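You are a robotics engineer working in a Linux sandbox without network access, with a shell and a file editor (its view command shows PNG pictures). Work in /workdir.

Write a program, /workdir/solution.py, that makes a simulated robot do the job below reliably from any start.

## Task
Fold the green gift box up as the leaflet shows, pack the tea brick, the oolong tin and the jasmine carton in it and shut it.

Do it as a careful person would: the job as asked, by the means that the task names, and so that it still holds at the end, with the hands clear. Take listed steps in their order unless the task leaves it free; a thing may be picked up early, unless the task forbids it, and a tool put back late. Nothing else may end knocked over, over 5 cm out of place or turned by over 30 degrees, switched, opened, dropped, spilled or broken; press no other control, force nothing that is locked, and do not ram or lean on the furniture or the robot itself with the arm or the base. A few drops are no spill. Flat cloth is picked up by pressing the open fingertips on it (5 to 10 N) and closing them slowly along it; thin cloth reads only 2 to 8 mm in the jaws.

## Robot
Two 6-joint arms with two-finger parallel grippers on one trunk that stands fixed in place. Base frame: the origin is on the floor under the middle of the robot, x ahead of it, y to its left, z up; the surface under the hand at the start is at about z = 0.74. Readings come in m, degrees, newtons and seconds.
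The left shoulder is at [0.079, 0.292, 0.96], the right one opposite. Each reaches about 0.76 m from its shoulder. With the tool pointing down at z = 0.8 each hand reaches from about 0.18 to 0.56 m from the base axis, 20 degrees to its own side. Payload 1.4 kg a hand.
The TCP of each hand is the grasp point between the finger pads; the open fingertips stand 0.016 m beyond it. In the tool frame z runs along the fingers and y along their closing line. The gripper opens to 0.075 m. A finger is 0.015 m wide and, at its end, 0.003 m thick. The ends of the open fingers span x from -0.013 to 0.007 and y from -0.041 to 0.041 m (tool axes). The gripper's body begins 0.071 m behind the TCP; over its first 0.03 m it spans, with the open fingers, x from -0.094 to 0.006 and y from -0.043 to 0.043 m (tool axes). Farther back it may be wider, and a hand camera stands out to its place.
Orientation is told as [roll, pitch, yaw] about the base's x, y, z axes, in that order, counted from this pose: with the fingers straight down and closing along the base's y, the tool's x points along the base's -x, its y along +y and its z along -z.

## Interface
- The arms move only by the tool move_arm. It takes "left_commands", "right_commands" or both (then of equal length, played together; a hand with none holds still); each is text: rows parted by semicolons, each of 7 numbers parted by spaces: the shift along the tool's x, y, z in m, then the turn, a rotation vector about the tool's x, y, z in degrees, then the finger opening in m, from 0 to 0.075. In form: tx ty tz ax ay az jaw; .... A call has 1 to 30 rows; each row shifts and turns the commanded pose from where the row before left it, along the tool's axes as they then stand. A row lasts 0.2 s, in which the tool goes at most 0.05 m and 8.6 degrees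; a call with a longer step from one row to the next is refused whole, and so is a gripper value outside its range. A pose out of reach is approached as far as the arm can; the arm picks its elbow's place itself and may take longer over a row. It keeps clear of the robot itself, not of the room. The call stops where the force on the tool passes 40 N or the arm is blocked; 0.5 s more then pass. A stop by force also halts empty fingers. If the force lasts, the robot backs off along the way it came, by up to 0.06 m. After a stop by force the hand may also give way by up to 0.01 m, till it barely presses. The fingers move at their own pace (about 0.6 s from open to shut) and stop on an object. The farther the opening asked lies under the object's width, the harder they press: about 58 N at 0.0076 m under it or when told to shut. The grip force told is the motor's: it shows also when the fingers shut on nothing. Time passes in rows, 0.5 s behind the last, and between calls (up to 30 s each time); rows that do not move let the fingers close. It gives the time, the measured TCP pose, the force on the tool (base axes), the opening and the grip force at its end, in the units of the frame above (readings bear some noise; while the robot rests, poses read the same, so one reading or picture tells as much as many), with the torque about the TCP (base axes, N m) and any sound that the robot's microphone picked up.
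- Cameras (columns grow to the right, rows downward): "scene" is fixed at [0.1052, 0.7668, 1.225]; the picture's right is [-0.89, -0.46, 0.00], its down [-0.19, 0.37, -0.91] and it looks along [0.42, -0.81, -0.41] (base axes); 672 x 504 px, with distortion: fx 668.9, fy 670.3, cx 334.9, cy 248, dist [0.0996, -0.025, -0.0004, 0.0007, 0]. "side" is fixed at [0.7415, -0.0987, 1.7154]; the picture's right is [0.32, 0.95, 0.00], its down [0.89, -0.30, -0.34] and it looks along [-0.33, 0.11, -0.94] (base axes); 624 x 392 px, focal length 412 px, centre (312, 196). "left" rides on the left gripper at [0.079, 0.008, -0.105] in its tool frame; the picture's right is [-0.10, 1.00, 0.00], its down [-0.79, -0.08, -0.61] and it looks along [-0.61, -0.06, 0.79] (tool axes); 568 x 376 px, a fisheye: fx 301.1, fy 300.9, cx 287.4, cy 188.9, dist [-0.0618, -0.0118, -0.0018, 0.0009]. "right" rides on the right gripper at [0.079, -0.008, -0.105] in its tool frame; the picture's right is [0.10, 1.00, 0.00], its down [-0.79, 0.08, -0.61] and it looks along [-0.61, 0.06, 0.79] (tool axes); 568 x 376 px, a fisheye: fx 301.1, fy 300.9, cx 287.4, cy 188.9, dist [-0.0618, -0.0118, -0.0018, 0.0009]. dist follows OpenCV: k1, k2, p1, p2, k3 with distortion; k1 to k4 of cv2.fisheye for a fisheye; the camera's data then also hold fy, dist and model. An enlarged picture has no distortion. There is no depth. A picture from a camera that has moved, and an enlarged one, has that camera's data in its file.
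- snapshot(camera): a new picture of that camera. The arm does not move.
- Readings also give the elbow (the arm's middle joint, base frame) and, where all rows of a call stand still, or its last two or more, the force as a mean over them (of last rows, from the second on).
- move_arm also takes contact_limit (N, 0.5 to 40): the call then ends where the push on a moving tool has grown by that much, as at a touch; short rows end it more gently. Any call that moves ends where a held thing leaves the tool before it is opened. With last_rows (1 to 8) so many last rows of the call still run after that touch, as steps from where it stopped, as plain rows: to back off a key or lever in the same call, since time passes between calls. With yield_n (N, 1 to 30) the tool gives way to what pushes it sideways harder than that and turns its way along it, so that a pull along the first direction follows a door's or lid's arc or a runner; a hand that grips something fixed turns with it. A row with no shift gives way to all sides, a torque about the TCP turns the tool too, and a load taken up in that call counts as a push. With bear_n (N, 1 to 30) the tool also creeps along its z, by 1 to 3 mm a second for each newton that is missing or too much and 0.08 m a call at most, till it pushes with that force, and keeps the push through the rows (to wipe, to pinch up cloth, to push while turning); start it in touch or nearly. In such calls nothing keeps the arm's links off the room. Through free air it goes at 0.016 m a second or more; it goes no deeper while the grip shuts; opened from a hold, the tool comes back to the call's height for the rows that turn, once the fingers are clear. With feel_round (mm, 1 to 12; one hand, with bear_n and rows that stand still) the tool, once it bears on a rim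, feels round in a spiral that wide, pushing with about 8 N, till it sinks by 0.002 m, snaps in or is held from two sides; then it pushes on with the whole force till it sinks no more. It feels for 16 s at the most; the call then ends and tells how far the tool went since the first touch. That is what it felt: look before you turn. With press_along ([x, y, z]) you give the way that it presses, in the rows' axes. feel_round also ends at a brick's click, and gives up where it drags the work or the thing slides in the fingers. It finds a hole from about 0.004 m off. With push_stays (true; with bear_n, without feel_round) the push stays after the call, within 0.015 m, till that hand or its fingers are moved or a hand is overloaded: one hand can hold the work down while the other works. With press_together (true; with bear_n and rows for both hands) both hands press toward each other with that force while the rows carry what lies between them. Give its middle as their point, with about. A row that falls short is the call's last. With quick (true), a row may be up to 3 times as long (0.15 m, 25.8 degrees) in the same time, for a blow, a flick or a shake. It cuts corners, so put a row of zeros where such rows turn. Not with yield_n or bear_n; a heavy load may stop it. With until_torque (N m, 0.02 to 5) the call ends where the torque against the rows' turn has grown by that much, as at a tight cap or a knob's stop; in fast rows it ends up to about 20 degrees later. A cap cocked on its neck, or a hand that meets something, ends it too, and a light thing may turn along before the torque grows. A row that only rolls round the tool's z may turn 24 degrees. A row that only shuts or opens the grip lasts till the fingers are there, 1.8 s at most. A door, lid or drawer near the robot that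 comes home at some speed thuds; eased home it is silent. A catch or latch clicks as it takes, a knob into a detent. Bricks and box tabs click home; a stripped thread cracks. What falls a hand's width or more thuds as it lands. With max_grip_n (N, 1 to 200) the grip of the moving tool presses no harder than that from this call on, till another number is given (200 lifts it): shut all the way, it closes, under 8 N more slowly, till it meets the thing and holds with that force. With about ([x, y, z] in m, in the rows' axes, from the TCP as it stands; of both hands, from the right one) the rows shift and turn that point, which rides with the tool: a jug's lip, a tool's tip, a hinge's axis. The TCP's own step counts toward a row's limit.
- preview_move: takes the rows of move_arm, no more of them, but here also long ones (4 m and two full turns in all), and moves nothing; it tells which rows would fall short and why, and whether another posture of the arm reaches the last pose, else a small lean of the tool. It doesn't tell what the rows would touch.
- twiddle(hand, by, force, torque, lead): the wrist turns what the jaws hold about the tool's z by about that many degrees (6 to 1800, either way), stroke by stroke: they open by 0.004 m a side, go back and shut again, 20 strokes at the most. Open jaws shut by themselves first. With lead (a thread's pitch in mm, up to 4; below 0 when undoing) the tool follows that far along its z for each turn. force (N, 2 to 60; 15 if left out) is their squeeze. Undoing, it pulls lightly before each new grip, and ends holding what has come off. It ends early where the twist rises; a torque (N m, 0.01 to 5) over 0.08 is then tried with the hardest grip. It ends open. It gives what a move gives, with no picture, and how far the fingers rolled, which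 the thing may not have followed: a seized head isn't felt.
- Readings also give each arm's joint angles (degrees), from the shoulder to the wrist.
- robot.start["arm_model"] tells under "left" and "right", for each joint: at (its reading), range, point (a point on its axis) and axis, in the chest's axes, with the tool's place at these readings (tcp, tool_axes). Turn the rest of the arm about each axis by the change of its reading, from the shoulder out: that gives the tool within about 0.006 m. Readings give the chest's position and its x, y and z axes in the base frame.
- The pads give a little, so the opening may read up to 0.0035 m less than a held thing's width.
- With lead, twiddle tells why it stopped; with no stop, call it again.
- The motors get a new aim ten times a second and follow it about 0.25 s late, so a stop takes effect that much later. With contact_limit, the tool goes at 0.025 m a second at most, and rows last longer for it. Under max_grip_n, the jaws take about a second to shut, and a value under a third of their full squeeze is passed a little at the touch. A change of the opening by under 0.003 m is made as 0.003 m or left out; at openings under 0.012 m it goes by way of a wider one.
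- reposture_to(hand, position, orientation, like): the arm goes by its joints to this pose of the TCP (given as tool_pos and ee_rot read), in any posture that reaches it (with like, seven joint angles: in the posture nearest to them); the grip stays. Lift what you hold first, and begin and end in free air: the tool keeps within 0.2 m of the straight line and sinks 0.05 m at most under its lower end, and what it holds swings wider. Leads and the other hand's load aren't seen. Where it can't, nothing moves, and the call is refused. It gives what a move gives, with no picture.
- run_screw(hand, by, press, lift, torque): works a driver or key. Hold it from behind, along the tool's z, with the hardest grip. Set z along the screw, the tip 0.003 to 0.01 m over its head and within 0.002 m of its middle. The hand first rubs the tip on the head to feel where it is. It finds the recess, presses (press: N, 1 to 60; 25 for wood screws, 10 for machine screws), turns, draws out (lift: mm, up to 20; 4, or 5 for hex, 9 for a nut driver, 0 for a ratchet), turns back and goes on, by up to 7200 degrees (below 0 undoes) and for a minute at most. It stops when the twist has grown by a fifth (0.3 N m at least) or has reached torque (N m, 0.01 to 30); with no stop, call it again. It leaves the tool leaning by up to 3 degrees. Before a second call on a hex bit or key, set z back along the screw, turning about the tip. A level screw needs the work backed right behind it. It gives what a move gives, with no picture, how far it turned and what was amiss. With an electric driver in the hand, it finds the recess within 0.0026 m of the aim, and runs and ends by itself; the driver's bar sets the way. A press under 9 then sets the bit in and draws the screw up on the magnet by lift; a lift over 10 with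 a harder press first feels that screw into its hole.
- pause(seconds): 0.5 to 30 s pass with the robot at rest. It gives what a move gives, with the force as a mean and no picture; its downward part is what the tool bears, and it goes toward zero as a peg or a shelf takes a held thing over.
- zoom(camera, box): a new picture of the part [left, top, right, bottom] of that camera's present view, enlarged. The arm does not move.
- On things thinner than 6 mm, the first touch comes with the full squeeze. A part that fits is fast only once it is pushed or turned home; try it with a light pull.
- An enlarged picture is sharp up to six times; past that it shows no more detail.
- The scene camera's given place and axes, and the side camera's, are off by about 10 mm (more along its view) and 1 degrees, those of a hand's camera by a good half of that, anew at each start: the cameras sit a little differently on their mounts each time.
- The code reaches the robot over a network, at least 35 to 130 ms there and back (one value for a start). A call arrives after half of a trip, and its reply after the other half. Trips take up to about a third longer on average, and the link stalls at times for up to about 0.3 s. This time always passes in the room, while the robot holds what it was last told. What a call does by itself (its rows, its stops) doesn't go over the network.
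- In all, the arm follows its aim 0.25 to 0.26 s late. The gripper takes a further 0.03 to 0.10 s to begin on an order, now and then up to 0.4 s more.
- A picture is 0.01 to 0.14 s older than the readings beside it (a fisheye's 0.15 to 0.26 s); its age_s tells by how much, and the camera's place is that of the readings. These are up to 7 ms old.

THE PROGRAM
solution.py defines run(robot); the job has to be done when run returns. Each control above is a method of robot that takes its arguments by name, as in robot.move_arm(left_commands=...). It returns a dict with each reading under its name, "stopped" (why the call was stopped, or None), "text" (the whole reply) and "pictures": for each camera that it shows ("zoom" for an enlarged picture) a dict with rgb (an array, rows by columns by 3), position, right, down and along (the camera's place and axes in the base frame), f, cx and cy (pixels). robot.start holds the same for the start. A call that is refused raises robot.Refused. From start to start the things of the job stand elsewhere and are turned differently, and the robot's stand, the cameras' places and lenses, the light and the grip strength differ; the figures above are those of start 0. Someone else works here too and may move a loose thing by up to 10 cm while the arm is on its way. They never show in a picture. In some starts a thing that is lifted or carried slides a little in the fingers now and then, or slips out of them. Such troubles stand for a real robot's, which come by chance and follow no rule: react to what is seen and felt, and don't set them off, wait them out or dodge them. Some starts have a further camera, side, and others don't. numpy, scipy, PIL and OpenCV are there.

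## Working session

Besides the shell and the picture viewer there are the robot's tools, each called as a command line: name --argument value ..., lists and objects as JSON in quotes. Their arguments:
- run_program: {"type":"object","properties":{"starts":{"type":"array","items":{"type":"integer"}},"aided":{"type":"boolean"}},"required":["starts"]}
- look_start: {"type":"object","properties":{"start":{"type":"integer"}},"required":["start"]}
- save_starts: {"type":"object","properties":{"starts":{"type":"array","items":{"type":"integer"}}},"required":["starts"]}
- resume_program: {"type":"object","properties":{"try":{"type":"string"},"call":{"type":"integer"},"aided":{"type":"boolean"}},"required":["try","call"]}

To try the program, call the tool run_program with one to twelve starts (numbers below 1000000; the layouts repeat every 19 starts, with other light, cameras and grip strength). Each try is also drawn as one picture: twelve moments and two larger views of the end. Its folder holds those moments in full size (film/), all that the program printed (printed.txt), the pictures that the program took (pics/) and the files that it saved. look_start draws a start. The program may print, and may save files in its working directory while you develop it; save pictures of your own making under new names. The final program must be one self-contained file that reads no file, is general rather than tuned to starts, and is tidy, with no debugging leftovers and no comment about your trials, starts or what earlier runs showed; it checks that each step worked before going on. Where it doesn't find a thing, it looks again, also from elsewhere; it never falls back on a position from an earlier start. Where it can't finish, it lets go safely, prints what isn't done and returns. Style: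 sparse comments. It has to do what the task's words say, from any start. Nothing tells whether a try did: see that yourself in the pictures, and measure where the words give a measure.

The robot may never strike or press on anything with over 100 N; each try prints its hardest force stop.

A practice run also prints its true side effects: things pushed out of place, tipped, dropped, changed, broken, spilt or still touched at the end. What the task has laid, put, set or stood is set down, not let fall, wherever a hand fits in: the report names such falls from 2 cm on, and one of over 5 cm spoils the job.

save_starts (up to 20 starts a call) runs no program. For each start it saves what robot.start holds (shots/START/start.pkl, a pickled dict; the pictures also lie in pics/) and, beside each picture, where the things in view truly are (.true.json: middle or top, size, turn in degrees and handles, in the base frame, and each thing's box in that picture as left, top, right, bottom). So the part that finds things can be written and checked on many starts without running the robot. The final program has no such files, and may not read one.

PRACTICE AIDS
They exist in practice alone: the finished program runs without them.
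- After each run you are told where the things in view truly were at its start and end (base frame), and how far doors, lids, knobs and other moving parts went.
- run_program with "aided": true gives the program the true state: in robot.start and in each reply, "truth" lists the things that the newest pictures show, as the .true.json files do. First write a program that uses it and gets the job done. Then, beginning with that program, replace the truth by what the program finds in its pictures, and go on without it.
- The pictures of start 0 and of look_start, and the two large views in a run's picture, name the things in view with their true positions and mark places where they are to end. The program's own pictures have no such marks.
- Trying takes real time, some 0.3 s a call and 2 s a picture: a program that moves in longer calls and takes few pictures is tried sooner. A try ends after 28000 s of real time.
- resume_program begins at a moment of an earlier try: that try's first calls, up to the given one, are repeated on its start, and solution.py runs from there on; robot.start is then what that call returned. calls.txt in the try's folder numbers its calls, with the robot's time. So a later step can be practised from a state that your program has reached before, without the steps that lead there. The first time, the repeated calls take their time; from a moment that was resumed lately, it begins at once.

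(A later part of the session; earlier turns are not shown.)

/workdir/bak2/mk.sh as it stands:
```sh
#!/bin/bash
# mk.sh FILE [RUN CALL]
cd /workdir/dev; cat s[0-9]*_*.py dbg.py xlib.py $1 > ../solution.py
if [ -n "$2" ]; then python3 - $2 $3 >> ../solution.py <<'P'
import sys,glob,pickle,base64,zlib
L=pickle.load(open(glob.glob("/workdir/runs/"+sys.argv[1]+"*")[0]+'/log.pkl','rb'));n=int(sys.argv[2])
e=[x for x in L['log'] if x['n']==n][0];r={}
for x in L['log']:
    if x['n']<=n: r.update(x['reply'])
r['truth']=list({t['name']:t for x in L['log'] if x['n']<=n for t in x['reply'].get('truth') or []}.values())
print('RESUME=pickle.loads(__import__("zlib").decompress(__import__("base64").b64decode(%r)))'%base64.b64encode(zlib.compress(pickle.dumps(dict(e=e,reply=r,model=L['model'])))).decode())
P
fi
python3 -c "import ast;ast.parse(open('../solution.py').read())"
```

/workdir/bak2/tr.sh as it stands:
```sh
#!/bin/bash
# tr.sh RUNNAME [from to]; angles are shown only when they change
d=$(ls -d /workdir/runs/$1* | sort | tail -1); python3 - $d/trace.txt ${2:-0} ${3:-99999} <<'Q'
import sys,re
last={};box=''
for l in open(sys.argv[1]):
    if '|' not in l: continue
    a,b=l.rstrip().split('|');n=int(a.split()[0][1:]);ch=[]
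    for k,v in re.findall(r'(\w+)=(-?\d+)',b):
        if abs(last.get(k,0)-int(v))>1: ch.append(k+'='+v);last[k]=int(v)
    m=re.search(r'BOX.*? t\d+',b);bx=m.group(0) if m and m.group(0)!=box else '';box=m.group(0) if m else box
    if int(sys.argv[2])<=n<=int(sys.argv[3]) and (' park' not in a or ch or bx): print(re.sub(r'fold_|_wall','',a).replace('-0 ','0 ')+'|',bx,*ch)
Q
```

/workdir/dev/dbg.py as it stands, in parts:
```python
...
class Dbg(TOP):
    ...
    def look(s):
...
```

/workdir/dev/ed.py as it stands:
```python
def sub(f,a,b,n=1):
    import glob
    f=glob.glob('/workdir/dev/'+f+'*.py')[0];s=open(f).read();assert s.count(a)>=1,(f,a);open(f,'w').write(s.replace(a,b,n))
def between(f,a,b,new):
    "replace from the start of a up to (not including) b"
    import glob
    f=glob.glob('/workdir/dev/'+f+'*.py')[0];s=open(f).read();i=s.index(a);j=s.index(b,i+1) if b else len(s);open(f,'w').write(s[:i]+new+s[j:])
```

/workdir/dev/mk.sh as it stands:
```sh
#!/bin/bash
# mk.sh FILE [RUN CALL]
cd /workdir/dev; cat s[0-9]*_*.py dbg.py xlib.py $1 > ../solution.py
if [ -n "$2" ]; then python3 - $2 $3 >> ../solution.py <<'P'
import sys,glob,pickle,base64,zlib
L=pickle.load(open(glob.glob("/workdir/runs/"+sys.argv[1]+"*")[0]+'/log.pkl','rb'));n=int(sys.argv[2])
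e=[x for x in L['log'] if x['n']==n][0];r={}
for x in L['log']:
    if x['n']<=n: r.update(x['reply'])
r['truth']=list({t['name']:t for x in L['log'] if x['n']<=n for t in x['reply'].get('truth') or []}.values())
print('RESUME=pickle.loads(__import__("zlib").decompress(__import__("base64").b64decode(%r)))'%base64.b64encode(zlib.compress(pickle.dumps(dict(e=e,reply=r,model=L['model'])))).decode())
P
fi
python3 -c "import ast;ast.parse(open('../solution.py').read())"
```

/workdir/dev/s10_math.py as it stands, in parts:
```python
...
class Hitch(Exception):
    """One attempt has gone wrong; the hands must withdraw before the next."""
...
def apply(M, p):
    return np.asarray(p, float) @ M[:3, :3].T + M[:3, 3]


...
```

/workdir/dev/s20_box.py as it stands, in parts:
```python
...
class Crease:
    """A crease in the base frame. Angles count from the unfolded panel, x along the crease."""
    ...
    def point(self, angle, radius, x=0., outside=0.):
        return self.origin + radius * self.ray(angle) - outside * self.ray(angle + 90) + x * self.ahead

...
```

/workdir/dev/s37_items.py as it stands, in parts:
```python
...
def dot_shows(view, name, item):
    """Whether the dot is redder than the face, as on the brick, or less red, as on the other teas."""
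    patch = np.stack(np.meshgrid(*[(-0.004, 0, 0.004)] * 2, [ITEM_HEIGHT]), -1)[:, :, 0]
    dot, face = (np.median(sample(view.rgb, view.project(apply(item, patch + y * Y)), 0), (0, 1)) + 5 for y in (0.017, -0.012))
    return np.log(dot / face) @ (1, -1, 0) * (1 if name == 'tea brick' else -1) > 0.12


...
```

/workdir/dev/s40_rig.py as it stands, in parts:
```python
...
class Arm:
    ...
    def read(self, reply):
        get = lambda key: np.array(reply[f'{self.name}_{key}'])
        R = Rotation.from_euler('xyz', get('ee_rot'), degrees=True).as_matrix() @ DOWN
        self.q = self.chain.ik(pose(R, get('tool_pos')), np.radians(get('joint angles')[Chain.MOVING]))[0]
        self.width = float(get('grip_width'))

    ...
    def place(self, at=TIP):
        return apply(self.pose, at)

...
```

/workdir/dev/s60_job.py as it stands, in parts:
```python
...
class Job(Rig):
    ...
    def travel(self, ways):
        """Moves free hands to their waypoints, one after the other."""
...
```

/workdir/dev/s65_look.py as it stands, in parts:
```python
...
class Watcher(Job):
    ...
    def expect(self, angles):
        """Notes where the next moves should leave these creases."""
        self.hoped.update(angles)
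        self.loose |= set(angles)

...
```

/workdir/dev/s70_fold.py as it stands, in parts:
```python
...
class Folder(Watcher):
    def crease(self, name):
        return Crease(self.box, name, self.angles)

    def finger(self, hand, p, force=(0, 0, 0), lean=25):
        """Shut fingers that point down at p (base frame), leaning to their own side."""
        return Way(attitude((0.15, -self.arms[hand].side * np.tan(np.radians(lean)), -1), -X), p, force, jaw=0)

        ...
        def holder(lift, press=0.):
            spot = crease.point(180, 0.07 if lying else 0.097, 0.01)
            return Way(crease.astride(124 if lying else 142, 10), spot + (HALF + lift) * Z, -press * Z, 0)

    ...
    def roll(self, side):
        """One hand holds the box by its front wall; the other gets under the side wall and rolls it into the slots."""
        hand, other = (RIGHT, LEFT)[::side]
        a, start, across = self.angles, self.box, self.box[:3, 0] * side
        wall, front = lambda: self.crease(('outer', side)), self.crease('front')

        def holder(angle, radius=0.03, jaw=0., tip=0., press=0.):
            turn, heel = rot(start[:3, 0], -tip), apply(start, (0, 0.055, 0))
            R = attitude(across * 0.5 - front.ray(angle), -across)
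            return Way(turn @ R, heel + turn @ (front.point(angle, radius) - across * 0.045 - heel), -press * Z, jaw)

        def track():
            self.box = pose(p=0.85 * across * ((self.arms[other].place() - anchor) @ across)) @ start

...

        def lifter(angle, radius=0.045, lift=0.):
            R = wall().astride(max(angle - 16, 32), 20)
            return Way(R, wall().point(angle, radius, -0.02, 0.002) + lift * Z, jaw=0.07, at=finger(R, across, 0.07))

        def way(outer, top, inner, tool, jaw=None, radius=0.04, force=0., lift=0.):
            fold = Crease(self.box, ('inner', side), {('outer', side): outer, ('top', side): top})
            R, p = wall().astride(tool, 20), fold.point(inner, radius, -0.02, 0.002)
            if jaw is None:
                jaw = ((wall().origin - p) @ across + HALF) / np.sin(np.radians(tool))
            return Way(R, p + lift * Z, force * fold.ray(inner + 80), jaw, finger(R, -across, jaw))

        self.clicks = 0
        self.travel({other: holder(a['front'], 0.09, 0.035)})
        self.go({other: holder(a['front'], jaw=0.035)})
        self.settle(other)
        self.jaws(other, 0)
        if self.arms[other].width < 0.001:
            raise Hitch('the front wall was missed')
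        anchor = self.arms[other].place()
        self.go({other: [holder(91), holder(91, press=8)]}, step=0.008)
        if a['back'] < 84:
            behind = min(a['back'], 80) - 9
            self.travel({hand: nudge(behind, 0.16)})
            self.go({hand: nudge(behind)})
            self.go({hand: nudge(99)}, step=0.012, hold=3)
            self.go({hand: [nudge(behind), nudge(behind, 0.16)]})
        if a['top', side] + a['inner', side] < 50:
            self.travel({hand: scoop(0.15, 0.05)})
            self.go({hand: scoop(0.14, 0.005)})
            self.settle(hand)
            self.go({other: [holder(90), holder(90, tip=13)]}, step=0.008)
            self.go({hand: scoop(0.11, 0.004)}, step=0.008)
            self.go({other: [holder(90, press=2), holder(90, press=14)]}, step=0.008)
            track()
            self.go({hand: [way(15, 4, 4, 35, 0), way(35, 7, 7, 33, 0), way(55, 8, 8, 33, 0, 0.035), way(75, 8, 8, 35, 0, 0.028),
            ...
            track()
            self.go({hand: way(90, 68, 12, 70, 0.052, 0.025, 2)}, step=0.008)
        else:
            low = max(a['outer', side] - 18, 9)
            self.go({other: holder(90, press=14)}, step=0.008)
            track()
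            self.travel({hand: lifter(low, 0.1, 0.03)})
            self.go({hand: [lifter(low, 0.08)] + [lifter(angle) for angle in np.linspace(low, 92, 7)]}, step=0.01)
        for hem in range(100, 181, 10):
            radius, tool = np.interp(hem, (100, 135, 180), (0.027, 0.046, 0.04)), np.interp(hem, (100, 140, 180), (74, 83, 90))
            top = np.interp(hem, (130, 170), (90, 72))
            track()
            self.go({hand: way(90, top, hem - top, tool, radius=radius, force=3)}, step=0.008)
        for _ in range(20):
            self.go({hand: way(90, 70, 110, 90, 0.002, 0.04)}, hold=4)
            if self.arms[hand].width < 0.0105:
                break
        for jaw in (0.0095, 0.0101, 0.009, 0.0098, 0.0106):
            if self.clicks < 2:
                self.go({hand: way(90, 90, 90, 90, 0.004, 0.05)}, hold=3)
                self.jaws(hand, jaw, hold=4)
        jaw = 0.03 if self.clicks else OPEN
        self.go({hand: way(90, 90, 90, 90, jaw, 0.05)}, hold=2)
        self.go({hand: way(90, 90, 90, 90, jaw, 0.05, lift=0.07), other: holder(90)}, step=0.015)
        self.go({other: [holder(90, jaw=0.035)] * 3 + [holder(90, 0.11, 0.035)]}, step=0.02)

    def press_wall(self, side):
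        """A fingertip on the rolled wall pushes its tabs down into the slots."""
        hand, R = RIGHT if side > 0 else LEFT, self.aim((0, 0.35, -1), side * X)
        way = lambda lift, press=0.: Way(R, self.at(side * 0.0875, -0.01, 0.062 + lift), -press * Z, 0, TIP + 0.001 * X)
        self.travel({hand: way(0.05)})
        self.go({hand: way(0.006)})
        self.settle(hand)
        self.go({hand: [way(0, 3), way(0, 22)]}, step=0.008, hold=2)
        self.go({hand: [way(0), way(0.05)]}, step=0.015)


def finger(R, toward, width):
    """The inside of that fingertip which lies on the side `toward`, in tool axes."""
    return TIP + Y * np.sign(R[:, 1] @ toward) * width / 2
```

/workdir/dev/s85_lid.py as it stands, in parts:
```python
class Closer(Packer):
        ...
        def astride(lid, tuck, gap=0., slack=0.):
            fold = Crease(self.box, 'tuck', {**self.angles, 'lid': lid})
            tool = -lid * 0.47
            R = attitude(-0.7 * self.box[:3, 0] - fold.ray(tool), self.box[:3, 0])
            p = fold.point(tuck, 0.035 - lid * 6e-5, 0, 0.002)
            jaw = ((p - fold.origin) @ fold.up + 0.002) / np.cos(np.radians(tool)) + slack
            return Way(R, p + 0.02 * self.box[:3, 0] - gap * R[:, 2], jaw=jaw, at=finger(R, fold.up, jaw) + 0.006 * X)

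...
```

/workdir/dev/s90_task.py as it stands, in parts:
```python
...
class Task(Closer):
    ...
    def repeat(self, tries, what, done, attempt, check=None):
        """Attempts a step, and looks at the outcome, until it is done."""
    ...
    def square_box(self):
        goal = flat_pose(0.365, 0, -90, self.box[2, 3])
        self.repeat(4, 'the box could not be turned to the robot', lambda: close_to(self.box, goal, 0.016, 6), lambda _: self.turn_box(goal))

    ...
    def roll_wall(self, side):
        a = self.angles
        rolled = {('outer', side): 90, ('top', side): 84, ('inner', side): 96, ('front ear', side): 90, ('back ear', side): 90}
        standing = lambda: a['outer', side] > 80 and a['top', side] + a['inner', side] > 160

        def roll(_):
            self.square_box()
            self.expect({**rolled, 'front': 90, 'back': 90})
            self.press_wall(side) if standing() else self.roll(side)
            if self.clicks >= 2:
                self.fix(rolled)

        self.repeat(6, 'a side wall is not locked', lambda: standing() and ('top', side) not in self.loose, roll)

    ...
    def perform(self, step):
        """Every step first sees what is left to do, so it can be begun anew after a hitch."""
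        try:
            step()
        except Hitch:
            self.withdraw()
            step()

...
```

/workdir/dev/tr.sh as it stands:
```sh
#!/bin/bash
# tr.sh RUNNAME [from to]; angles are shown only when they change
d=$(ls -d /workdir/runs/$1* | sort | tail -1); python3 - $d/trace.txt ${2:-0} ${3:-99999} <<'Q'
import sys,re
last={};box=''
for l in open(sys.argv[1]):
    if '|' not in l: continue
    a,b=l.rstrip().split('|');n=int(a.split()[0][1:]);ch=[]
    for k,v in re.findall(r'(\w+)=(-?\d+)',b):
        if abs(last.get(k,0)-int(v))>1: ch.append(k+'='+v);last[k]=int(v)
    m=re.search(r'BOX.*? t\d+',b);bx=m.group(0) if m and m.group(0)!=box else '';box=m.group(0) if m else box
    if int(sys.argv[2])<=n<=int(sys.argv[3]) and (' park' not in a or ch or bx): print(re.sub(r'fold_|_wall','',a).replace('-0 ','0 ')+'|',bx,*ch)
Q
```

resume_program --try "081_start70" --call 453 --aided true

```text
start 70: the program ran to its end; ended at 799 s after 4 calls; force stops 1, the hardest at 40 N; side effects: gift box front is still touched; gift box left inner is still touched; picture: runs/087_start70/film.png
truly, at the start (base frame, m): green gift box middle [0.313, 0.107, 0.741], turned -73.0 degrees; tea brick middle [0.397, 0.357, 0.75], turned 27.0 degrees; green gift box inside top [0.317, 0.108, 0.743], turned -73.0 degrees; oolong tin middle [0.367, 0.449, 0.751], turned 110.0 degrees; jasmine carton middle [0.342, -0.178, 0.751], turned -150.0 degrees; green gift box right front ear middle [0.267, -0.025, 0.741], turned to -0.0 degrees (shut 90.0, open 0.0); green gift box left inner wall middle [0.26, 0.286, 0.741], turned to 0.0 degrees (shut 90.0, open 0.0); green gift box right outer wall middle [0.348, -0.011, 0.741], turned to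 -0.0 degrees (shut 90.0, open 0.0); green gift box left wall top middle [0.269, 0.255, 0.741], turned to 0.0 degrees (shut 90.0, open 0.0); green gift box front wall middle [0.234, 0.083, 0.741], turned to 0.0 degrees (shut 90.0, open 0.0); green gift box right wall top middle [0.357, -0.042, 0.741], turned to 0.0 degrees (shut 90.0, open 0.0); green gift box left outer wall middle [0.278, 0.224, 0.741], turned to -0.0 degrees (shut 90.0, open 0.0); green gift box left back ear middle [0.359, 0.239, 0.741], turned to 0.0 degrees (shut 90.0, open 0.0); green gift box right inner wall middle [0.366, -0.072, 0.741], turned to 0.0 degrees (shut 90.0, open 0.0); green gift box right back ear middle [0.424, 0.021, 0.741], turned to 0.0 degrees (shut 90.0, open 0.0); green gift box left front ear middle [0.203, 0.192, 0.741], turned to -0.0 degrees (shut 90.0, open 0.0)
truly, at the end (base frame, m): green gift box middle [0.368, 0.003, 0.742], turned -89.0 degrees; tea brick middle [0.47, 0.42, 0.75], turned 91.0 degrees; green gift box inside top [0.372, 0.003, 0.743], turned -89.0 degrees; oolong tin middle [0.367, 0.449, 0.751], turned 110.0 degrees; jasmine carton middle [0.4, -0.441, 0.751], turned -89.0 degrees; green gift box left wall top middle [0.367, 0.093, 0.802], turned to 55.7 degrees (shut 90.0, open 0.0); green gift box left inner wall middle [0.367, 0.064, 0.814], turned to 12.3 degrees (shut 90.0, open 0.0); green gift box right front ear middle [0.34, -0.087, 0.769], turned to 89.5 degrees (shut 90.0, open 0.0); green gift box left front ear middle [0.337, 0.093, 0.769], turned to 89.9 degrees (shut 90.0, open 0.0); green gift box front wall middle [0.314, 0.002, 0.77], turned to 89.9 degrees (shut 90.0, open 0.0); green gift box left outer wall middle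 [0.367, 0.096, 0.771], turned to 90.4 degrees (shut 90.0, open 0.0); green gift box right inner wall middle [0.37, -0.083, 0.772], turned to 97.7 degrees (shut 90.0, open 0.0); green gift box right wall top middle [0.37, -0.087, 0.8], turned to 81.5 degrees (shut 90.0, open 0.0); green gift box right outer wall middle [0.37, -0.09, 0.771], turned to 89.6 degrees (shut 90.0, open 0.0); green gift box left back ear middle [0.398, 0.094, 0.77], turned to 89.9 degrees (shut 90.0, open 0.0); green gift box left lid wing middle [0.425, 0.107, 0.853], turned to 0.2 degrees (shut 90.0, open 0.0)
truly, parts that move: green gift box right front ear turns from 90 (shut) to 0 (open) degrees: -0 at the start, -29.1 to 145.4 on the way, 89.5 at the end; green gift box left inner wall turns from 90 (shut) to 0 (open) degrees: 0 at the start, 0 to 12.3 on the way, 12.3 at the end; green gift box right outer wall turns from 90 (shut) to 0 (open) degrees: -0 at the start, -0 to 90.5 on the way, 89.6 at the end; green gift box left wall top turns from 90 (shut) to 0 (open) degrees: 0 at the start, -0.1 to 55.7 on the way, 55.7 at the end; green gift box front wall turns from 90 (shut) to 0 (open) degrees: 0 at the start, 0 to 148.9 on the way, 89.9 at the end; green gift box right wall top turns from 90 (shut) to 0 (open) degrees: 0 at the start, -0.1 to 97.7 on the way, 81.5 at the end; green gift box left outer wall turns from 90 (shut) to 0 (open) degrees: -0 at the start, -0 to 90.4 on the way, 90.4 at the end; green gift box left back ear turns from 90 (shut) to 0 (open) degrees: 0 at the start, -35.3 to 146.7 on the way, 89.9 at the end
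{'left_tool_pos': [0.3424, 0.0928, 0.8174], 'left_ee_rot': [-21.0, -17.6, 6.5], 'left_grip_width': 0.0516, 'right_tool_pos': [0.3115, -0.0451, 0.787], 'right_ee_rot': [-0.8, -28.3, 94.2], 'right_grip_width': 0.0024} None
[('left wall top', 55.7), ('left inner wall', 12.3), ('left front ear', 89.9), ('front wall', 89.9), ('left outer wall', 90.4), ('left back ear', 89.9), ('left lid wing', 0.2)] {'name': 'green gift box', 'centre': [0.368, 0.003, 0.742], 'size': [0.186, 0.108, 0.003], 'yaw': -89.0, 'tilt': 0, 'foot_top_z': [0.74, 0.743]}
```

```bash
cd /workdir/dev; cat ../solution.py | head -5; ls ../runs | tail -4
```

```text
import numpy as np
def run(robot):
    s=robot.start
    print({k:s[k] for k in s if k.endswith(('tool_pos','grip_width','ee_rot'))},s.get('stopped'))
    for c in ('scene','side'):
084_start74
085_start81
086_start81
087_start70
```

resume_program --try "082_start81" --call 459 --aided true

```text
start 81: the program ran to its end; ended at 841 s after 4 calls; force stops 0; side effects: gift box front is still touched; gift box left roll is still touched; gift box left inner is still touched; picture: runs/088_start81/film.png
truly, at the start (base frame, m): green gift box middle [0.446, 0.052, 0.741], turned -73.0 degrees; tea brick middle [0.381, 0.357, 0.75], turned 10.0 degrees; green gift box inside top [0.45, 0.053, 0.743], turned -73.0 degrees; oolong tin middle [0.604, 0.382, 0.751], turned 175.0 degrees; jasmine carton middle [0.427, -0.235, 0.751], turned 30.0 degrees; green gift box left inner wall middle [0.392, 0.231, 0.741], turned to 0.0 degrees (shut 90.0, open 0.0); green gift box left wall top middle [0.401, 0.2, 0.741], turned to 0.0 degrees (shut 90.0, open 0.0); green gift box left front ear middle [0.335, 0.137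, 0.741], turned to -0.0 degrees (shut 90.0, open 0.0); green gift box left outer wall middle [0.41, 0.169, 0.741], turned to -0.0 degrees (shut 90.0, open 0.0); green gift box left back ear middle [0.491, 0.185, 0.741], turned to 0.0 degrees (shut 90.0, open 0.0); green gift box front wall middle [0.367, 0.028, 0.741], turned to 0.0 degrees (shut 90.0, open 0.0); green gift box left lid wing middle [0.574, 0.199, 0.741], turned to 0.0 degrees (shut 90.0, open 0.0); green gift box back wall middle [0.526, 0.076, 0.741], turned to -0.0 degrees (shut 90.0, open 0.0); green gift box right inner wall middle [0.501, -0.126, 0.741], turned to 0.0 degrees (shut 90.0, open 0.0); green gift box lid middle [0.604, 0.1, 0.741], turned to -0.0 degrees (shut 90.0, open 0.0); green gift box right front ear middle [0.401, -0.08, 0.741], turned to -0.0 degrees (shut 90.0, open 0.0)
truly, at the end (base frame, m): green gift box middle [0.358, -0.015, 0.741], turned -92.0 degrees; tea brick middle [0.392, 0.392, 0.75], turned 87.0 degrees; green gift box inside top [0.362, -0.015, 0.743], turned -92.0 degrees; oolong tin middle [0.503, 0.388, 0.751], turned 87.0 degrees; jasmine carton middle [0.413, -0.461, 0.751], turned 87.0 degrees; green gift box left inner wall middle [0.36, 0.044, 0.81], turned to 9.9 degrees (shut 90.0, open 0.0); green gift box left wall top middle [0.361, 0.074, 0.801], turned to 64.1 degrees (shut 90.0, open 0.0); green gift box left front ear middle [0.33, 0.075, 0.769], turned to 90.1 degrees (shut 90.0, open 0.0); green gift box left outer wall middle [0.361, 0.078, 0.771], turned to 90.4 degrees (shut 90.0, open 0.0); green gift box front wall middle [0.304, -0.014, 0.77], turned to 90.2 degrees (shut 90.0, open 0.0); green gift box right inner wall middle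 [0.356, -0.102, 0.771], turned to 90.3 degrees (shut 90.0, open 0.0); green gift box right wall top middle [0.356, -0.105, 0.8], turned to 89.0 degrees (shut 90.0, open 0.0); green gift box right outer wall middle [0.356, -0.109, 0.771], turned to 89.5 degrees (shut 90.0, open 0.0); green gift box left back ear middle [0.392, 0.074, 0.77], turned to 90.1 degrees (shut 90.0, open 0.0); green gift box left lid wing middle [0.418, 0.086, 0.853], turned to 0.1 degrees (shut 90.0, open 0.0); green gift box lid middle [0.415, -0.017, 0.852], turned to 0.8 degrees (shut 90.0, open 0.0)
truly, parts that move: green gift box left inner wall turns from 90 (shut) to 0 (open) degrees: 0 at the start, 0 to 12.4 on the way, 9.9 at the end; green gift box left wall top turns from 90 (shut) to 0 (open) degrees: 0 at the start, 0 to 64.1 on the way, 64.1 at the end; green gift box left front ear turns from 90 (shut) to 0 (open) degrees: -0 at the start, -0 to 90.1 on the way, 90.1 at the end; green gift box left outer wall turns from 90 (shut) to 0 (open) degrees: -0 at the start, -0 to 90.4 on the way, 90.4 at the end; green gift box left back ear turns from 90 (shut) to 0 (open) degrees: 0 at the start, 0 to 90.1 on the way, 90.1 at the end; green gift box front wall turns from 90 (shut) to 0 (open) degrees: 0 at the start, 0 to 90.7 on the way, 90.2 at the end; green gift box left lid wing turns from 90 (shut) to 0 (open) degrees: 0 at the start, 0 to 0.1 on the way, 0.1 at the end; green gift box back wall turns from 90 (shut) to 0 (open) degrees: -0 at the start, -0 to -0 on the way, -0 at the end
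{'left_tool_pos': [0.3381, 0.064, 0.8205], 'left_ee_rot': [-17.3, -19.9, 0.7], 'left_grip_width': 0.0368, 'right_tool_pos': [0.3089, -0.0797, 0.7821], 'right_ee_rot': [2.9, -22.9, 89.5], 'right_grip_width': 0.0023} None
[('left inner wall', 10.0), ('left wall top', 64.1), ('left front ear', 90.1), ('left outer wall', 90.4), ('front wall', 90.2), ('left back ear', 90.1), ('left lid wing', 0.1)] {'name': 'green gift box', 'centre': [0.358, -0.015, 0.741], 'size': [0.186, 0.108, 0.003], 'yaw': -92.0, 'tilt': 0, 'foot_top_z': [0.74, 0.743]}
```

resume_program --try "082_start81" --call 461 --aided true

```text
start 81: the program ran to its end; ended at 844 s after 4 calls; force stops 0; side effects: gift box front is still touched; gift box left roll is still touched; gift box left inner is still touched; picture: runs/089_start81/film.png
truly, at the start (base frame, m): green gift box middle [0.446, 0.052, 0.741], turned -73.0 degrees; tea brick middle [0.381, 0.357, 0.75], turned 10.0 degrees; green gift box inside top [0.45, 0.053, 0.743], turned -73.0 degrees; oolong tin middle [0.604, 0.382, 0.751], turned 175.0 degrees; jasmine carton middle [0.427, -0.235, 0.751], turned 30.0 degrees; green gift box left inner wall middle [0.392, 0.231, 0.741], turned to 0.0 degrees (shut 90.0, open 0.0); green gift box left wall top middle [0.401, 0.2, 0.741], turned to 0.0 degrees (shut 90.0, open 0.0); green gift box left front ear middle [0.335, 0.137, 0.741], turned to -0.0 degrees (shut 90.0, open 0.0); green gift box left outer wall middle [0.41, 0.169, 0.741], turned to -0.0 degrees (shut 90.0, open 0.0); green gift box left back ear middle [0.491, 0.185, 0.741], turned to 0.0 degrees (shut 90.0, open 0.0); green gift box front wall middle [0.367, 0.028, 0.741], turned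 to 0.0 degrees (shut 90.0, open 0.0); green gift box left lid wing middle [0.574, 0.199, 0.741], turned to 0.0 degrees (shut 90.0, open 0.0); green gift box back wall middle [0.526, 0.076, 0.741], turned to -0.0 degrees (shut 90.0, open 0.0); green gift box right inner wall middle [0.501, -0.126, 0.741], turned to 0.0 degrees (shut 90.0, open 0.0); green gift box lid middle [0.604, 0.1, 0.741], turned to -0.0 degrees (shut 90.0, open 0.0); green gift box right front ear middle [0.401, -0.08, 0.741], turned to -0.0 degrees (shut 90.0, open 0.0)
truly, at the end (base frame, m): green gift box middle [0.358, -0.015, 0.741], turned -92.0 degrees; tea brick middle [0.392, 0.392, 0.75], turned 87.0 degrees; green gift box inside top [0.362, -0.015, 0.743], turned -92.0 degrees; oolong tin middle [0.503, 0.388, 0.751], turned 87.0 degrees; jasmine carton middle [0.413, -0.461, 0.751], turned 87.0 degrees; green gift box left inner wall middle [0.36, 0.043, 0.807], turned to 7.9 degrees (shut 90.0, open 0.0); green gift box left wall top middle [0.361, 0.074, 0.801], turned to 71.1 degrees (shut 90.0, open 0.0); green gift box left front ear middle [0.33, 0.075, 0.769], turned to 90.1 degrees (shut 90.0, open 0.0); green gift box left outer wall middle [0.361, 0.078, 0.771], turned to 90.5 degrees (shut 90.0, open 0.0); green gift box front wall middle [0.304, -0.014, 0.77], turned to 90.1 degrees (shut 90.0, open 0.0); green gift box right inner wall middle [0.356, -0.102, 0.771], turned to 90.3 degrees (shut 90.0, open 0.0); green gift box right wall top middle [0.356, -0.105, 0.8], turned to 89.0 degrees (shut 90.0, open 0.0); green gift box right outer wall middle [0.356, -0.109, 0.771], turned to 89.5 degrees (shut 90.0, open 0.0); green gift box left back ear middle [0.392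, 0.074, 0.77], turned to 90.1 degrees (shut 90.0, open 0.0); green gift box left lid wing middle [0.418, 0.086, 0.853], turned to 0.1 degrees (shut 90.0, open 0.0); green gift box lid middle [0.415, -0.017, 0.852], turned to 0.8 degrees (shut 90.0, open 0.0)
truly, parts that move: green gift box left inner wall turns from 90 (shut) to 0 (open) degrees: 0 at the start, 0 to 12.4 on the way, 7.9 at the end; green gift box left wall top turns from 90 (shut) to 0 (open) degrees: 0 at the start, 0 to 71.1 on the way, 71.1 at the end; green gift box left front ear turns from 90 (shut) to 0 (open) degrees: -0 at the start, -0 to 90.1 on the way, 90.1 at the end; green gift box left outer wall turns from 90 (shut) to 0 (open) degrees: -0 at the start, -0 to 90.5 on the way, 90.5 at the end; green gift box left back ear turns from 90 (shut) to 0 (open) degrees: 0 at the start, 0 to 90.1 on the way, 90.1 at the end; green gift box front wall turns from 90 (shut) to 0 (open) degrees: 0 at the start, 0 to 90.7 on the way, 90.1 at the end; green gift box left lid wing turns from 90 (shut) to 0 (open) degrees: 0 at the start, 0 to 0.1 on the way, 0.1 at the end; green gift box back wall turns from 90 (shut) to 0 (open) degrees: -0 at the start, -0 to -0 on the way, -0 at the end
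{'left_tool_pos': [0.3385, 0.0602, 0.8191], 'left_ee_rot': [-12.2, -20.5, -1.0], 'left_grip_width': 0.0435, 'right_tool_pos': [0.309, -0.0797, 0.782], 'right_ee_rot': [2.9, -22.9, 89.5], 'right_grip_width': 0.0023} None
[('left inner wall', 7.9), ('left wall top', 71.1), ('left front ear', 90.1), ('left outer wall', 90.5), ('front wall', 90.1), ('left back ear', 90.1), ('left lid wing', 0.1)] {'name': 'green gift box', 'centre': [0.358, -0.015, 0.741], 'size': [0.186, 0.108, 0.003], 'yaw': -92.0, 'tilt': 0, 'foot_top_z': [0.74, 0.743]}
```

```bash
cd /workdir/dev; cat ed.py; cat > t73.py <<'E'
import glob,re,os,collections
C=collections.Counter();rows=[]
for d in sorted(glob.glob('/workdir/runs/0[78]*')):
    if not os.path.exists(d+'/trace.txt') or int(os.path.basename(d)[:3])<77 or not os.path.exists(d+'/solution.py'): continue
    src=open(d+'/solution.py').read().split('\n')
    ln=lambda s:[i+1 for i,l in enumerate(src) if s in l]
    a,h=ln('way(90, 70, 110, 90, 0.002, 0.04)'),ln('way(90, top, hem - top')
    if not a: continue
    n=0;z=[]
    for l in open(d+'/trace.txt'):
        if ' roll:%d '%h[0] in l: z.append(l.split()[5])
        if ' roll:%d '%a[0] in l: n+=1;g=l.split('|')[0].split()[-1]
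        elif n: C[n]+=1;rows.append([int(v) for v in z[-9:]]);n=0;z=[]
import numpy as np
print(C);print(np.percentile([r for r in rows if len(r)==9],[0,50,90,100],axis=0))
E
python3 t73.py
```

```text
def sub(f,a,b,n=1):
    import glob
    f=glob.glob('/workdir/dev/'+f+'*.py')[0];s=open(f).read();assert s.count(a)>=1,(f,a);open(f,'w').write(s.replace(a,b,n))
def between(f,a,b,new):
    "replace from the start of a up to (not including) b"
    import glob
    f=glob.glob('/workdir/dev/'+f+'*.py')[0];s=open(f).read();i=s.index(a);j=s.index(b,i+1) if b else len(s);open(f,'w').write(s[:i]+new+s[j:])
Counter({1: 63, 6: 1, 15: 1, 5: 1})
[[45.  42.  34.  25.  18.  17.  17.  18.  18. ]
 [53.  46.  38.  29.  23.5 21.  21.5 22.  22.5]
 [54.  48.  40.5 31.  25.5 23.5 23.  24.  25. ]
 [59.  52.  44.  36.  30.  28.  27.  28.  28. ]]
```

```bash
cd /workdir/dev; cat > e14.py <<'E'
from ed import *
between('s70','        def lifter(angle, radius=0.045',"        self.clicks = 0\n",'''        def lifter(angle, radius=0.048, lift=0.):
            R = wall().astride(max(angle - np.interp(bend, (50, 115), (48, 18)), 32), 20)
            return Way(R, wall().point(angle, radius, -0.02, 0.002) + lift * Z, jaw=OPEN, at=finger(R, across, OPEN))

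        def way(outer, top, inner, tool, jaw=None, radius=0.04, force=0., gap=0.):
            fold = Crease(self.box, ('inner', side), {('outer', side): outer, ('top', side): top})
            R, p = wall().astride(tool, 20), fold.point(inner, radius, -0.02, 0.002)
            if jaw is None:
                jaw = ((wall().origin - p) @ across + HALF + gap) / np.sin(np.radians(tool))
            return Way(R, p, force * fold.ray(inner + 80), jaw, finger(R, -across, jaw))

''')
sub('s70',"        a, start, across = self.angles, self.box, self.box[:3, 0] * side\n","        a, start, across = self.angles, self.box, self.box[:3, 0] * side\n        bend = a['top', side] + a['inner', side]\n")
sub('s70',"if a['top', side] + a['inner', side] < 50:","if bend < 50:")
between('s70',"        for hem in range(100, 181, 10):","    def press_wall",'''        for hem in range(100, 181, 10):
            radius, tool = np.interp(hem, (100, 135, 180), (0.027, 0.046, 0.04)), np.interp(hem, (100, 140, 180), (74, 83, 90))
            top, gap = np.interp(hem, (130, 170), (90, 72)), np.interp(hem, (105, 130), (0.014 * (bend < 50), 0))
            track()
            aim = way(90, top, hem - top, tool, radius=radius, force=3, gap=gap)
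            self.go({hand: aim}, step=0.008)
            if self.arms[hand].place(aim.at)[2] > apply(aim.pose, aim.at)[2] + 0.02:
                raise Hitch('the side wall does not roll over')
        for _ in range(20):
            self.go({hand: way(90, 70, 110, 90, 0.002)}, hold=4)
            if self.arms[hand].width < 0.0105:
                break
        self.draw_tabs(side)
        self.go({other: [holder(90)] + [holder(90, jaw=0.035)] * 3 + [holder(90, 0.11, 0.035)]}, step=0.02)

    def astride_wall(self, side, z, jaw, press=0.):
        return Way(self.crease(('outer', side)).astride(90, 20), self.at(side * 0.0895, -0.02, z), -press * Z, jaw)

    def draw_tabs(self, side):
        """Fingers that squeeze the rolled wall ease their grip and slide down it, which draws its tabs into the slots."""
        hand, way = RIGHT if side > 0 else LEFT, partial(self.astride_wall, side)
        for stroke, grip in enumerate((4, 5, 9)):
            z = 0.036 if stroke else 0.022
            if stroke:
                self.go({hand: [way(0.012, 0.014)] * 3 + [way(z, 0.014), way(z, 0.002)]}, step=0.01, hold=4, max_grip_n=200)
            self.go({hand: way(z, 0.002)}, hold=3, max_grip_n=grip)
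            self.go({hand: way(z - 0.01, 0.002, 2 * grip + 4)}, step=0.005, hold=2)
            if self.clicks >= 2:
                break
        jaw = 0.03 if self.clicks else OPEN
        self.go({hand: way(0.014, jaw)}, hold=2, max_grip_n=200)
        self.go({hand: way(0.085, jaw)}, step=0.015)

    def regrip_wall(self, side):
        hand = RIGHT if side > 0 else LEFT
        self.travel({hand: self.astride_wall(side, 0.1, 0.04)})
        self.go({hand: self.astride_wall(side, 0.022, 0.04)}, step=0.015)
        self.go({hand: self.astride_wall(side, 0.022, 0.002)}, hold=5)
        self.draw_tabs(side)

''')
sub('s90','''        def roll(_):
            self.square_box()
            self.expect({**rolled, 'front': 90, 'back': 90})
            self.press_wall(side) if standing() else self.roll(side)
''','''        def roll(count):
            self.square_box()
            self.expect({**rolled, 'front': 90, 'back': 90})
            (self.roll if not standing() else self.press_wall if count % 2 else self.regrip_wall)(side)
''')
sub('s90',"self.repeat(6, 'a side wall","self.repeat(8, 'a side wall")
sub('s37',"TILES =","DOT_REDNESS = {'tea brick': 0.3, 'oolong tin': -0.3, 'jasmine carton': -0.12}\nTILES =")
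sub('s37',"* (1 if name == 'tea brick' else -1) > 0.12","/ DOT_REDNESS[name] > 1")
E
python3 e14.py; cat > x13.py <<'E'
def main(b):
    if LOOK: b.loose|={('outer',SIDE),('top',SIDE),('inner',SIDE)};b.expect(LOOK);b.look()
    b.perform(partial(b.roll_wall,SIDE));print('DONE',b.n)
SIDE,LOOK=-1,{'front':90}
E
./mk.sh x13.py 083_start81 428
```

```text
(no output)
```

resume_program --try "082_start81" --call 444 --aided true

```text
start 81: the program ran to its end; ended at 900 s after 54 calls; force stops 1, the hardest at 40 N; side effects: none; picture: runs/090_start81/film.png
truly, at the start (base frame, m): green gift box middle [0.446, 0.052, 0.741], turned -73.0 degrees; tea brick middle [0.381, 0.357, 0.75], turned 10.0 degrees; green gift box inside top [0.45, 0.053, 0.743], turned -73.0 degrees; oolong tin middle [0.604, 0.382, 0.751], turned 175.0 degrees; jasmine carton middle [0.427, -0.235, 0.751], turned 30.0 degrees; green gift box left inner wall middle [0.392, 0.231, 0.741], turned to 0.0 degrees (shut 90.0, open 0.0); green gift box left wall top middle [0.401, 0.2, 0.741], turned to 0.0 degrees (shut 90.0, open 0.0); green gift box left front ear middle [0.335, 0.137, 0.741], turned to -0.0 degrees (shut 90.0, open 0.0); green gift box left outer wall middle [0.41, 0.169, 0.741], turned to -0.0 degrees (shut 90.0, open 0.0); green gift box left back ear middle [0.491, 0.185, 0.741], turned to 0.0 degrees (shut 90.0, open 0.0); green gift box front wall middle [0.367, 0.028, 0.741], turned to 0.0 degrees (shut 90.0, open 0.0); green gift box left lid wing middle [0.574, 0.199, 0.741], turned to 0.0 degrees (shut 90.0, open 0.0); green gift box back wall middle [0.526, 0.076, 0.741], turned to -0.0 degrees (shut 90.0, open 0.0); green gift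 box right inner wall middle [0.501, -0.126, 0.741], turned to 0.0 degrees (shut 90.0, open 0.0); green gift box lid middle [0.604, 0.1, 0.741], turned to -0.0 degrees (shut 90.0, open 0.0); green gift box right front ear middle [0.401, -0.08, 0.741], turned to -0.0 degrees (shut 90.0, open 0.0)
truly, at the end (base frame, m): green gift box middle [0.358, -0.012, 0.741], turned -92.0 degrees; tea brick middle [0.392, 0.392, 0.75], turned 87.0 degrees; green gift box inside top [0.362, -0.012, 0.743], turned -92.0 degrees; oolong tin middle [0.503, 0.388, 0.751], turned 87.0 degrees; jasmine carton middle [0.413, -0.461, 0.751], turned 87.0 degrees; green gift box right lid wing middle [0.411, -0.116, 0.853], turned to 1.1 degrees (shut 90.0, open 0.0); green gift box left lid wing middle [0.417, 0.09, 0.853], turned to 0.1 degrees (shut 90.0, open 0.0); green gift box tuck flap middle [0.41, -0.013, 0.929], turned to 14.2 degrees (shut 90.0, open 0.0); green gift box right wall top middle [0.356, -0.102, 0.8], turned to 89.0 degrees (shut 90.0, open 0.0); green gift box left wall top middle [0.361, 0.078, 0.8], turned to 82.7 degrees (shut 90.0, open 0.0); green gift box right front ear middle [0.325, -0.101, 0.769], turned to 89.5 degrees (shut 90.0, open 0.0); green gift box right outer wall middle [0.356, -0.105, 0.771], turned to 89.5 degrees (shut 90.0, open 0.0); green gift box left front ear middle [0.33, 0.079, 0.769], turned to 89.5 degrees (shut 90.0, open 0.0); green gift box left outer wall middle [0.361, 0.082, 0.771], turned to 89.6 degrees (shut 90.0, open 0.0); green gift box right inner wall middle [0.356, -0.098, 0.771], turned to 90.3 degrees (shut 90.0, open 0.0); green gift box left inner wall middle [0.361, 0.075, 0.772], turned to 96.5 degrees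 (shut 90.0, open 0.0)
truly, parts that move: green gift box left inner wall turns from 90 (shut) to 0 (open) degrees: 0 at the start, 0 to 109.3 on the way, 96.5 at the end; green gift box left wall top turns from 90 (shut) to 0 (open) degrees: 0 at the start, -0.1 to 98.3 on the way, 82.7 at the end; green gift box left front ear turns from 90 (shut) to 0 (open) degrees: -0 at the start, -27.6 to 152 on the way, 89.5 at the end; green gift box left outer wall turns from 90 (shut) to 0 (open) degrees: -0 at the start, -0 to 90.4 on the way, 89.6 at the end; green gift box left back ear turns from 90 (shut) to 0 (open) degrees: 0 at the start, -50.1 to 147.9 on the way, 89.5 at the end; green gift box front wall turns from 90 (shut) to 0 (open) degrees: 0 at the start, 0 to 148 on the way, 89.2 at the end; green gift box left lid wing turns from 90 (shut) to 0 (open) degrees: 0 at the start, 0 to 0.1 on the way, 0.1 at the end; green gift box back wall turns from 90 (shut) to 0 (open) degrees: -0 at the start, -0 to 152.5 on the way, 89.3 at the end
#432 371 -1 -90 front=90 back=88 tuck=14 Lfe=92 Rfe=90 Lbe=90 Rbe=90 Rout=90 Rtop=84 Rinn=96; #470 click, click; #482 Lout=90 Ltop=84 Linn=96; DONE 482
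```

```bash
cd /workdir/dev; ./tr.sh 090_start81 440 520 | cut -c1-130; sed -i "s/^SIDE,LOOK=.*/SIDE,LOOK=1,{}/" x13.py; ./mk.sh x13.py 083_start74 386
```

```text
#440 roll:1396 l -232 -20 9 f 1 0 -2 g0 | 
#441 roll:1397 r 46 -44 57 f -1 0 -1 g2 | BOX -3 0 16 y-1 t12
#442 roll:1398 l -205 -18 7 f 2 0 -1 g0 | BOX 1 1 15 y-2 t12 Lout=2
#443 roll:1399 r 50 -53 30 f -1 0 -14 g2 | BOX 1 0 1 y-2 t1 Linn=3 Lout=6 Ltop=4
#444 roll:1401 l -74 -18 88 f 4 1 -5 g0 | BOX -2 0 1 y-2 t1 Lbe=90 Linn=12 Lout=90 Ltop=28
#445 roll:1404 l -87 -15 83 f 1 1 -4 g52 | BOX -2 0 -0 y-2 t0 Ltop=35
#446 roll:1406 l -78 -16 70 f 1 1 -7 g52 |  Ltop=54
#447 roll:1418 l -80 -16 56 f 0 1 -6 g52 | BOX -2 0 1 y-2 t0 Lout=85 Ltop=83
#448 roll:1418 l -82 -17 50 f 1 1 -7 g52 |  Ltop=93
#449 roll:1418 l -81 -17 43 f 1 1 -8 g49 |  Linn=33 Ltop=86
#450 roll:1418 l -78 -18 33 f 0 1 -6 g43 |  Lout=88 Ltop=98
#451 roll:1418 l -79 -19 30 f 0 1 -7 g39 |  Linn=41
#452 roll:1418 l -82 -18 28 f -1 1 -7 g32 |  Linn=48
#453 roll:1418 l -85 -18 27 f -2 1 -6 g24 |  Linn=59
#454 roll:1418 l -86 -19 27 f -3 1 -5 g20 |  Linn=63
#455 roll:1418 l -85 -19 27 f -4 1 -4 g19 |  Linn=66 Ltop=96
#456 roll:1422 l -84 -19 28 f -1 1 -3 g19 |  Linn=68 Ltop=94
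#457 roll:1422 l -84 -19 28 f -1 1 -3 g19 |  Linn=70 Ltop=92
#458 roll:1422 l -84 -18 28 f -1 1 -3 g19 |  Linn=72 Ltop=90
#459 roll:1422 l -84 -18 28 f -1 1 -3 g18 |  Linn=74 Lout=90
#460 roll:1422 l -84 -18 28 f -1 1 -4 g18 |  Linn=76 Ltop=87
#461 roll:1422 l -84 -18 28 f -1 1 -4 g18 |  Linn=78
#462 roll:1422 l -84 -18 28 f -1 1 -4 g18 | BOX -1 0 1 y-2 t0 Linn=80 Ltop=84
#463 roll:1422 l -84 -18 28 f -1 1 -4 g17 |  Linn=82
#464 roll:1422 l -84 -18 28 f -1 1 -4 g17 |  Linn=85 Ltop=81
#465 roll:1422 l -84 -18 28 f -1 1 -4 g16 |  Linn=87
#466 roll:1422 l -84 -18 28 f -1 1 -4 g16 |  Ltop=78
#467 roll:1422 l -89 -18 28 f 1 1 -4 g9 | BOX -3 2 1 y-1 t0 Linn=109 Ltop=71
#468 draw_tabs:1438 l -90 -18 27 f 1 1 -4 g9 | 
#469 draw_tabs:1439 l -90 -19 26 f 2 3 -23 g9 | BOX -3 2 -0 y-1 t0
#470 draw_tabs:1437 l -90 -21 37 f 0 1 -1 g9 | BOX -3 2 1 y-1 t0 Linn=100 Ltop=80
#471 draw_tabs:1438 l -90 -21 37 f 0 1 -1 g9 | 
#472 draw_tabs:1439 l -91 -24 23 f 0 0 -13 g10 | BOX -3 2 -0 y-1 t0 Linn=98 Ltop=83
#473 draw_tabs:1443 l -89 -20 18 f 1 1 -4 g30 | BOX -3 2 1 y-1 t0 Linn=96
#474 draw_tabs:1444 l -88 -19 87 f 0 1 -1 g30 | 
#475 roll:1426 r 44 -52 111 f 0 0 0 g35 | BOX -4 2 -0 y-1 t0
#477 park:945 l -193 -40 258 f -1 0 0 g75 | BOX -4 1 -0 y-2 t0
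```

resume_program --try "083_start74" --call 386 --aided true

```text
start 74: the program ran to its end; ended at 736 s after 41 calls; force stops 0; side effects: none; picture: runs/091_start74/film.png
truly, at the start (base frame, m): green gift box middle [0.358, 0.034, 0.741], turned -125.0 degrees; tea brick middle [0.282, 0.348, 0.75], turned -100.0 degrees; green gift box inside top [0.362, 0.031, 0.743], turned -125.0 degrees; oolong tin middle [0.38, 0.381, 0.751], turned 112.0 degrees; jasmine carton middle [0.331, -0.223, 0.751], turned -103.0 degrees; green gift box right outer wall middle [0.287, -0.066, 0.741], turned to -0.0 degrees (shut 90.0, open 0.0); green gift box right front ear middle [0.226, -0.012, 0.741], turned to -0.0 degrees (shut 90.0, open 0.0); green gift box right wall top middle [0.269, -0.093, 0.741], turned to 0.0 degrees (shut 90.0, open 0.0); green gift box right inner wall middle [0.25, -0.118, 0.741], turned to 0.0 degrees (shut 90.0, open 0.0); green gift box front wall middle [0.291, 0.082, 0.741], turned to 0.0 degrees (shut 90.0, open 0.0); green gift box right back ear middle [0.359, -0.106, 0.741], turned to 0.0 degrees (shut 90.0, open 0.0); green gift box back wall middle [0.426, -0.015, 0.741], turned to -0.0 degrees (shut 90.0, open 0.0); green gift box left front ear middle [0.358, 0.174, 0.741], turned to -0.0 degrees (shut 90.0, open 0.0); green gift box right lid wing middle [0.433, -0.146, 0.741], turned to 0.0 degrees (shut 90.0, open 0.0); green gift box left outer wall middle [0.429, 0.133, 0.741], turned to -0.0 degrees (shut 90.0, open 0.0); green gift box left wall top middle [0.448, 0.16, 0.741], turned to 0.0 degrees (shut 90.0, open 0.0)
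truly, at the end (base frame, m): green gift box middle [0.365, -0.002, 0.741], turned -90.0 degrees; tea brick middle [0.5, 0.4, 0.75], turned -92.0 degrees; green gift box inside top [0.369, -0.002, 0.743], turned -90.0 degrees; oolong tin middle [0.399, 0.402, 0.751], turned 89.0 degrees; jasmine carton middle [0.384, -0.456, 0.751], turned -91.0 degrees; green gift box left lid wing middle [0.423, 0.101, 0.852], turned to 0.2 degrees (shut 90.0, open 0.0); green gift box right lid wing middle [0.422, -0.105, 0.853], turned to 1.2 degrees (shut 90.0, open 0.0); green gift box tuck flap middle [0.421, -0.002, 0.929], turned to 10.4 degrees (shut 90.0, open 0.0); green gift box right wall top middle [0.364, -0.092, 0.8], turned to 81.4 degrees (shut 90.0, open 0.0); green gift box left front ear middle [0.335, 0.088, 0.769], turned to 89.7 degrees (shut 90.0, open 0.0); green gift box right outer wall middle [0.364, -0.096, 0.771], turned to 89.6 degrees (shut 90.0, open 0.0); green gift box lid middle [0.423, -0.002, 0.852], turned to -0.2 degrees (shut 90.0, open 0.0); green gift box right front ear middle [0.334, -0.092, 0.769], turned to 89.5 degrees (shut 90.0, open 0.0); green gift box right inner wall middle [0.364, -0.088, 0.772], turned to 97.8 degrees (shut 90.0, open 0.0); green gift box left back ear middle [0.396, 0.089, 0.77], turned to 87.7 degrees (shut 90.0, open 0.0); green gift box left inner wall middle [0.365, 0.185, 0.742], turned to -0.0 degrees (shut 90.0, open 0.0)
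truly, parts that move: green gift box right outer wall turns from 90 (shut) to 0 (open) degrees: -0 at the start, -0 to 90.4 on the way, 89.6 at the end; green gift box right front ear turns from 90 (shut) to 0 (open) degrees: -0 at the start, -31.5 to 146.7 on the way, 89.5 at the end; green gift box right wall top turns from 90 (shut) to 0 (open) degrees: 0 at the start, 0 to 98.1 on the way, 81.4 at the end; green gift box right inner wall turns from 90 (shut) to 0 (open) degrees: 0 at the start, 0 to 109.2 on the way, 97.8 at the end; green gift box front wall turns from 90 (shut) to 0 (open) degrees: 0 at the start, 0 to 147.8 on the way, 90.5 at the end; green gift box right back ear turns from 90 (shut) to 0 (open) degrees: 0 at the start, -51.2 to 148.2 on the way, 89.5 at the end; green gift box back wall turns from 90 (shut) to 0 (open) degrees: -0 at the start, -0 to 152.8 on the way, 88 at the end; green gift box left front ear turns from 90 (shut) to 0 (open) degrees: -0 at the start, -31.5 to 151.5 on the way, 89.7 at the end
#417 click, click; #427 363 4 -89 front=90 back=88 tuck=11 Lfe=91 Rfe=90 Lbe=89 Rbe=90 Rout=91 Rtop=84 Rinn=96; DONE 427
```

```bash
cd /workdir/dev; ./tr.sh 091_start74 402 470 | cut -c1-130
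```

```text
#402 roll:1401 r 76 -20 82 f -2 0 -1 g0 |  Rbe=90 Rfe=90 Rinn=11 Rout=90 Rtop=32
#403 roll:1404 r 88 -17 77 f 1 0 0 g52 |  Rtop=40
#404 roll:1406 r 79 -18 63 f 1 0 -1 g52 |  Rtop=64
#405 roll:1418 r 83 -19 48 f 2 -1 0 g52 |  Rout=86 Rtop=94
#406 roll:1418 r 84 -19 44 f 0 0 -3 g52 |  Rinn=23 Rtop=92
#407 roll:1418 r 81 -20 35 f 1 0 -2 g49 |  Rinn=30 Rout=88 Rtop=98
#408 roll:1418 r 79 -21 27 f 1 -1 -1 g43 |  Rinn=41
#409 roll:1418 r 81 -21 22 f 2 -1 -1 g39 |  Rinn=50
#410 roll:1418 r 83 -21 20 f 2 0 -1 g32 |  Rinn=57
#411 roll:1418 r 84 -21 20 f 3 -1 0 g24 |  Rinn=63
#412 roll:1418 r 85 -21 20 f 3 0 0 g19 |  Rinn=84 Rout=90 Rtop=82
#414 play:760 l -45 -59 28 f 0 0 -13 g2 r 93 -21 20 f 3 0 0 g10 | BOX 2 -1 1 y-1 t0 Rinn=104 Rtop=76
#414 roll:1418 r 93 -21 20 f 3 0 0 g10 | 
#415 roll:1422 r 90 -22 20 f 0 0 1 g8 | BOX 2 -1 -0 y-1 t0
#416 draw_tabs:1438 r 91 -20 20 f 0 0 1 g9 | BOX 2 -1 1 y-1 t0
#417 draw_tabs:1439 r 91 -23 12 f 0 0 -12 g10 | BOX 2 -1 -0 y-1 t0 Rinn=99 Rtop=81
#418 draw_tabs:1443 r 94 -25 11 f 0 0 1 g30 | 
#419 draw_tabs:1444 r 91 -23 82 f 0 0 1 g30 | BOX 2 -1 1 y-1 t0
#420 roll:1426 l -43 -57 107 f 0 0 2 g35 | BOX 2 -1 -0 y-0 t0
#421 park:945 l -182 -33 253 f -1 0 2 g75 |  tuck=10
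```

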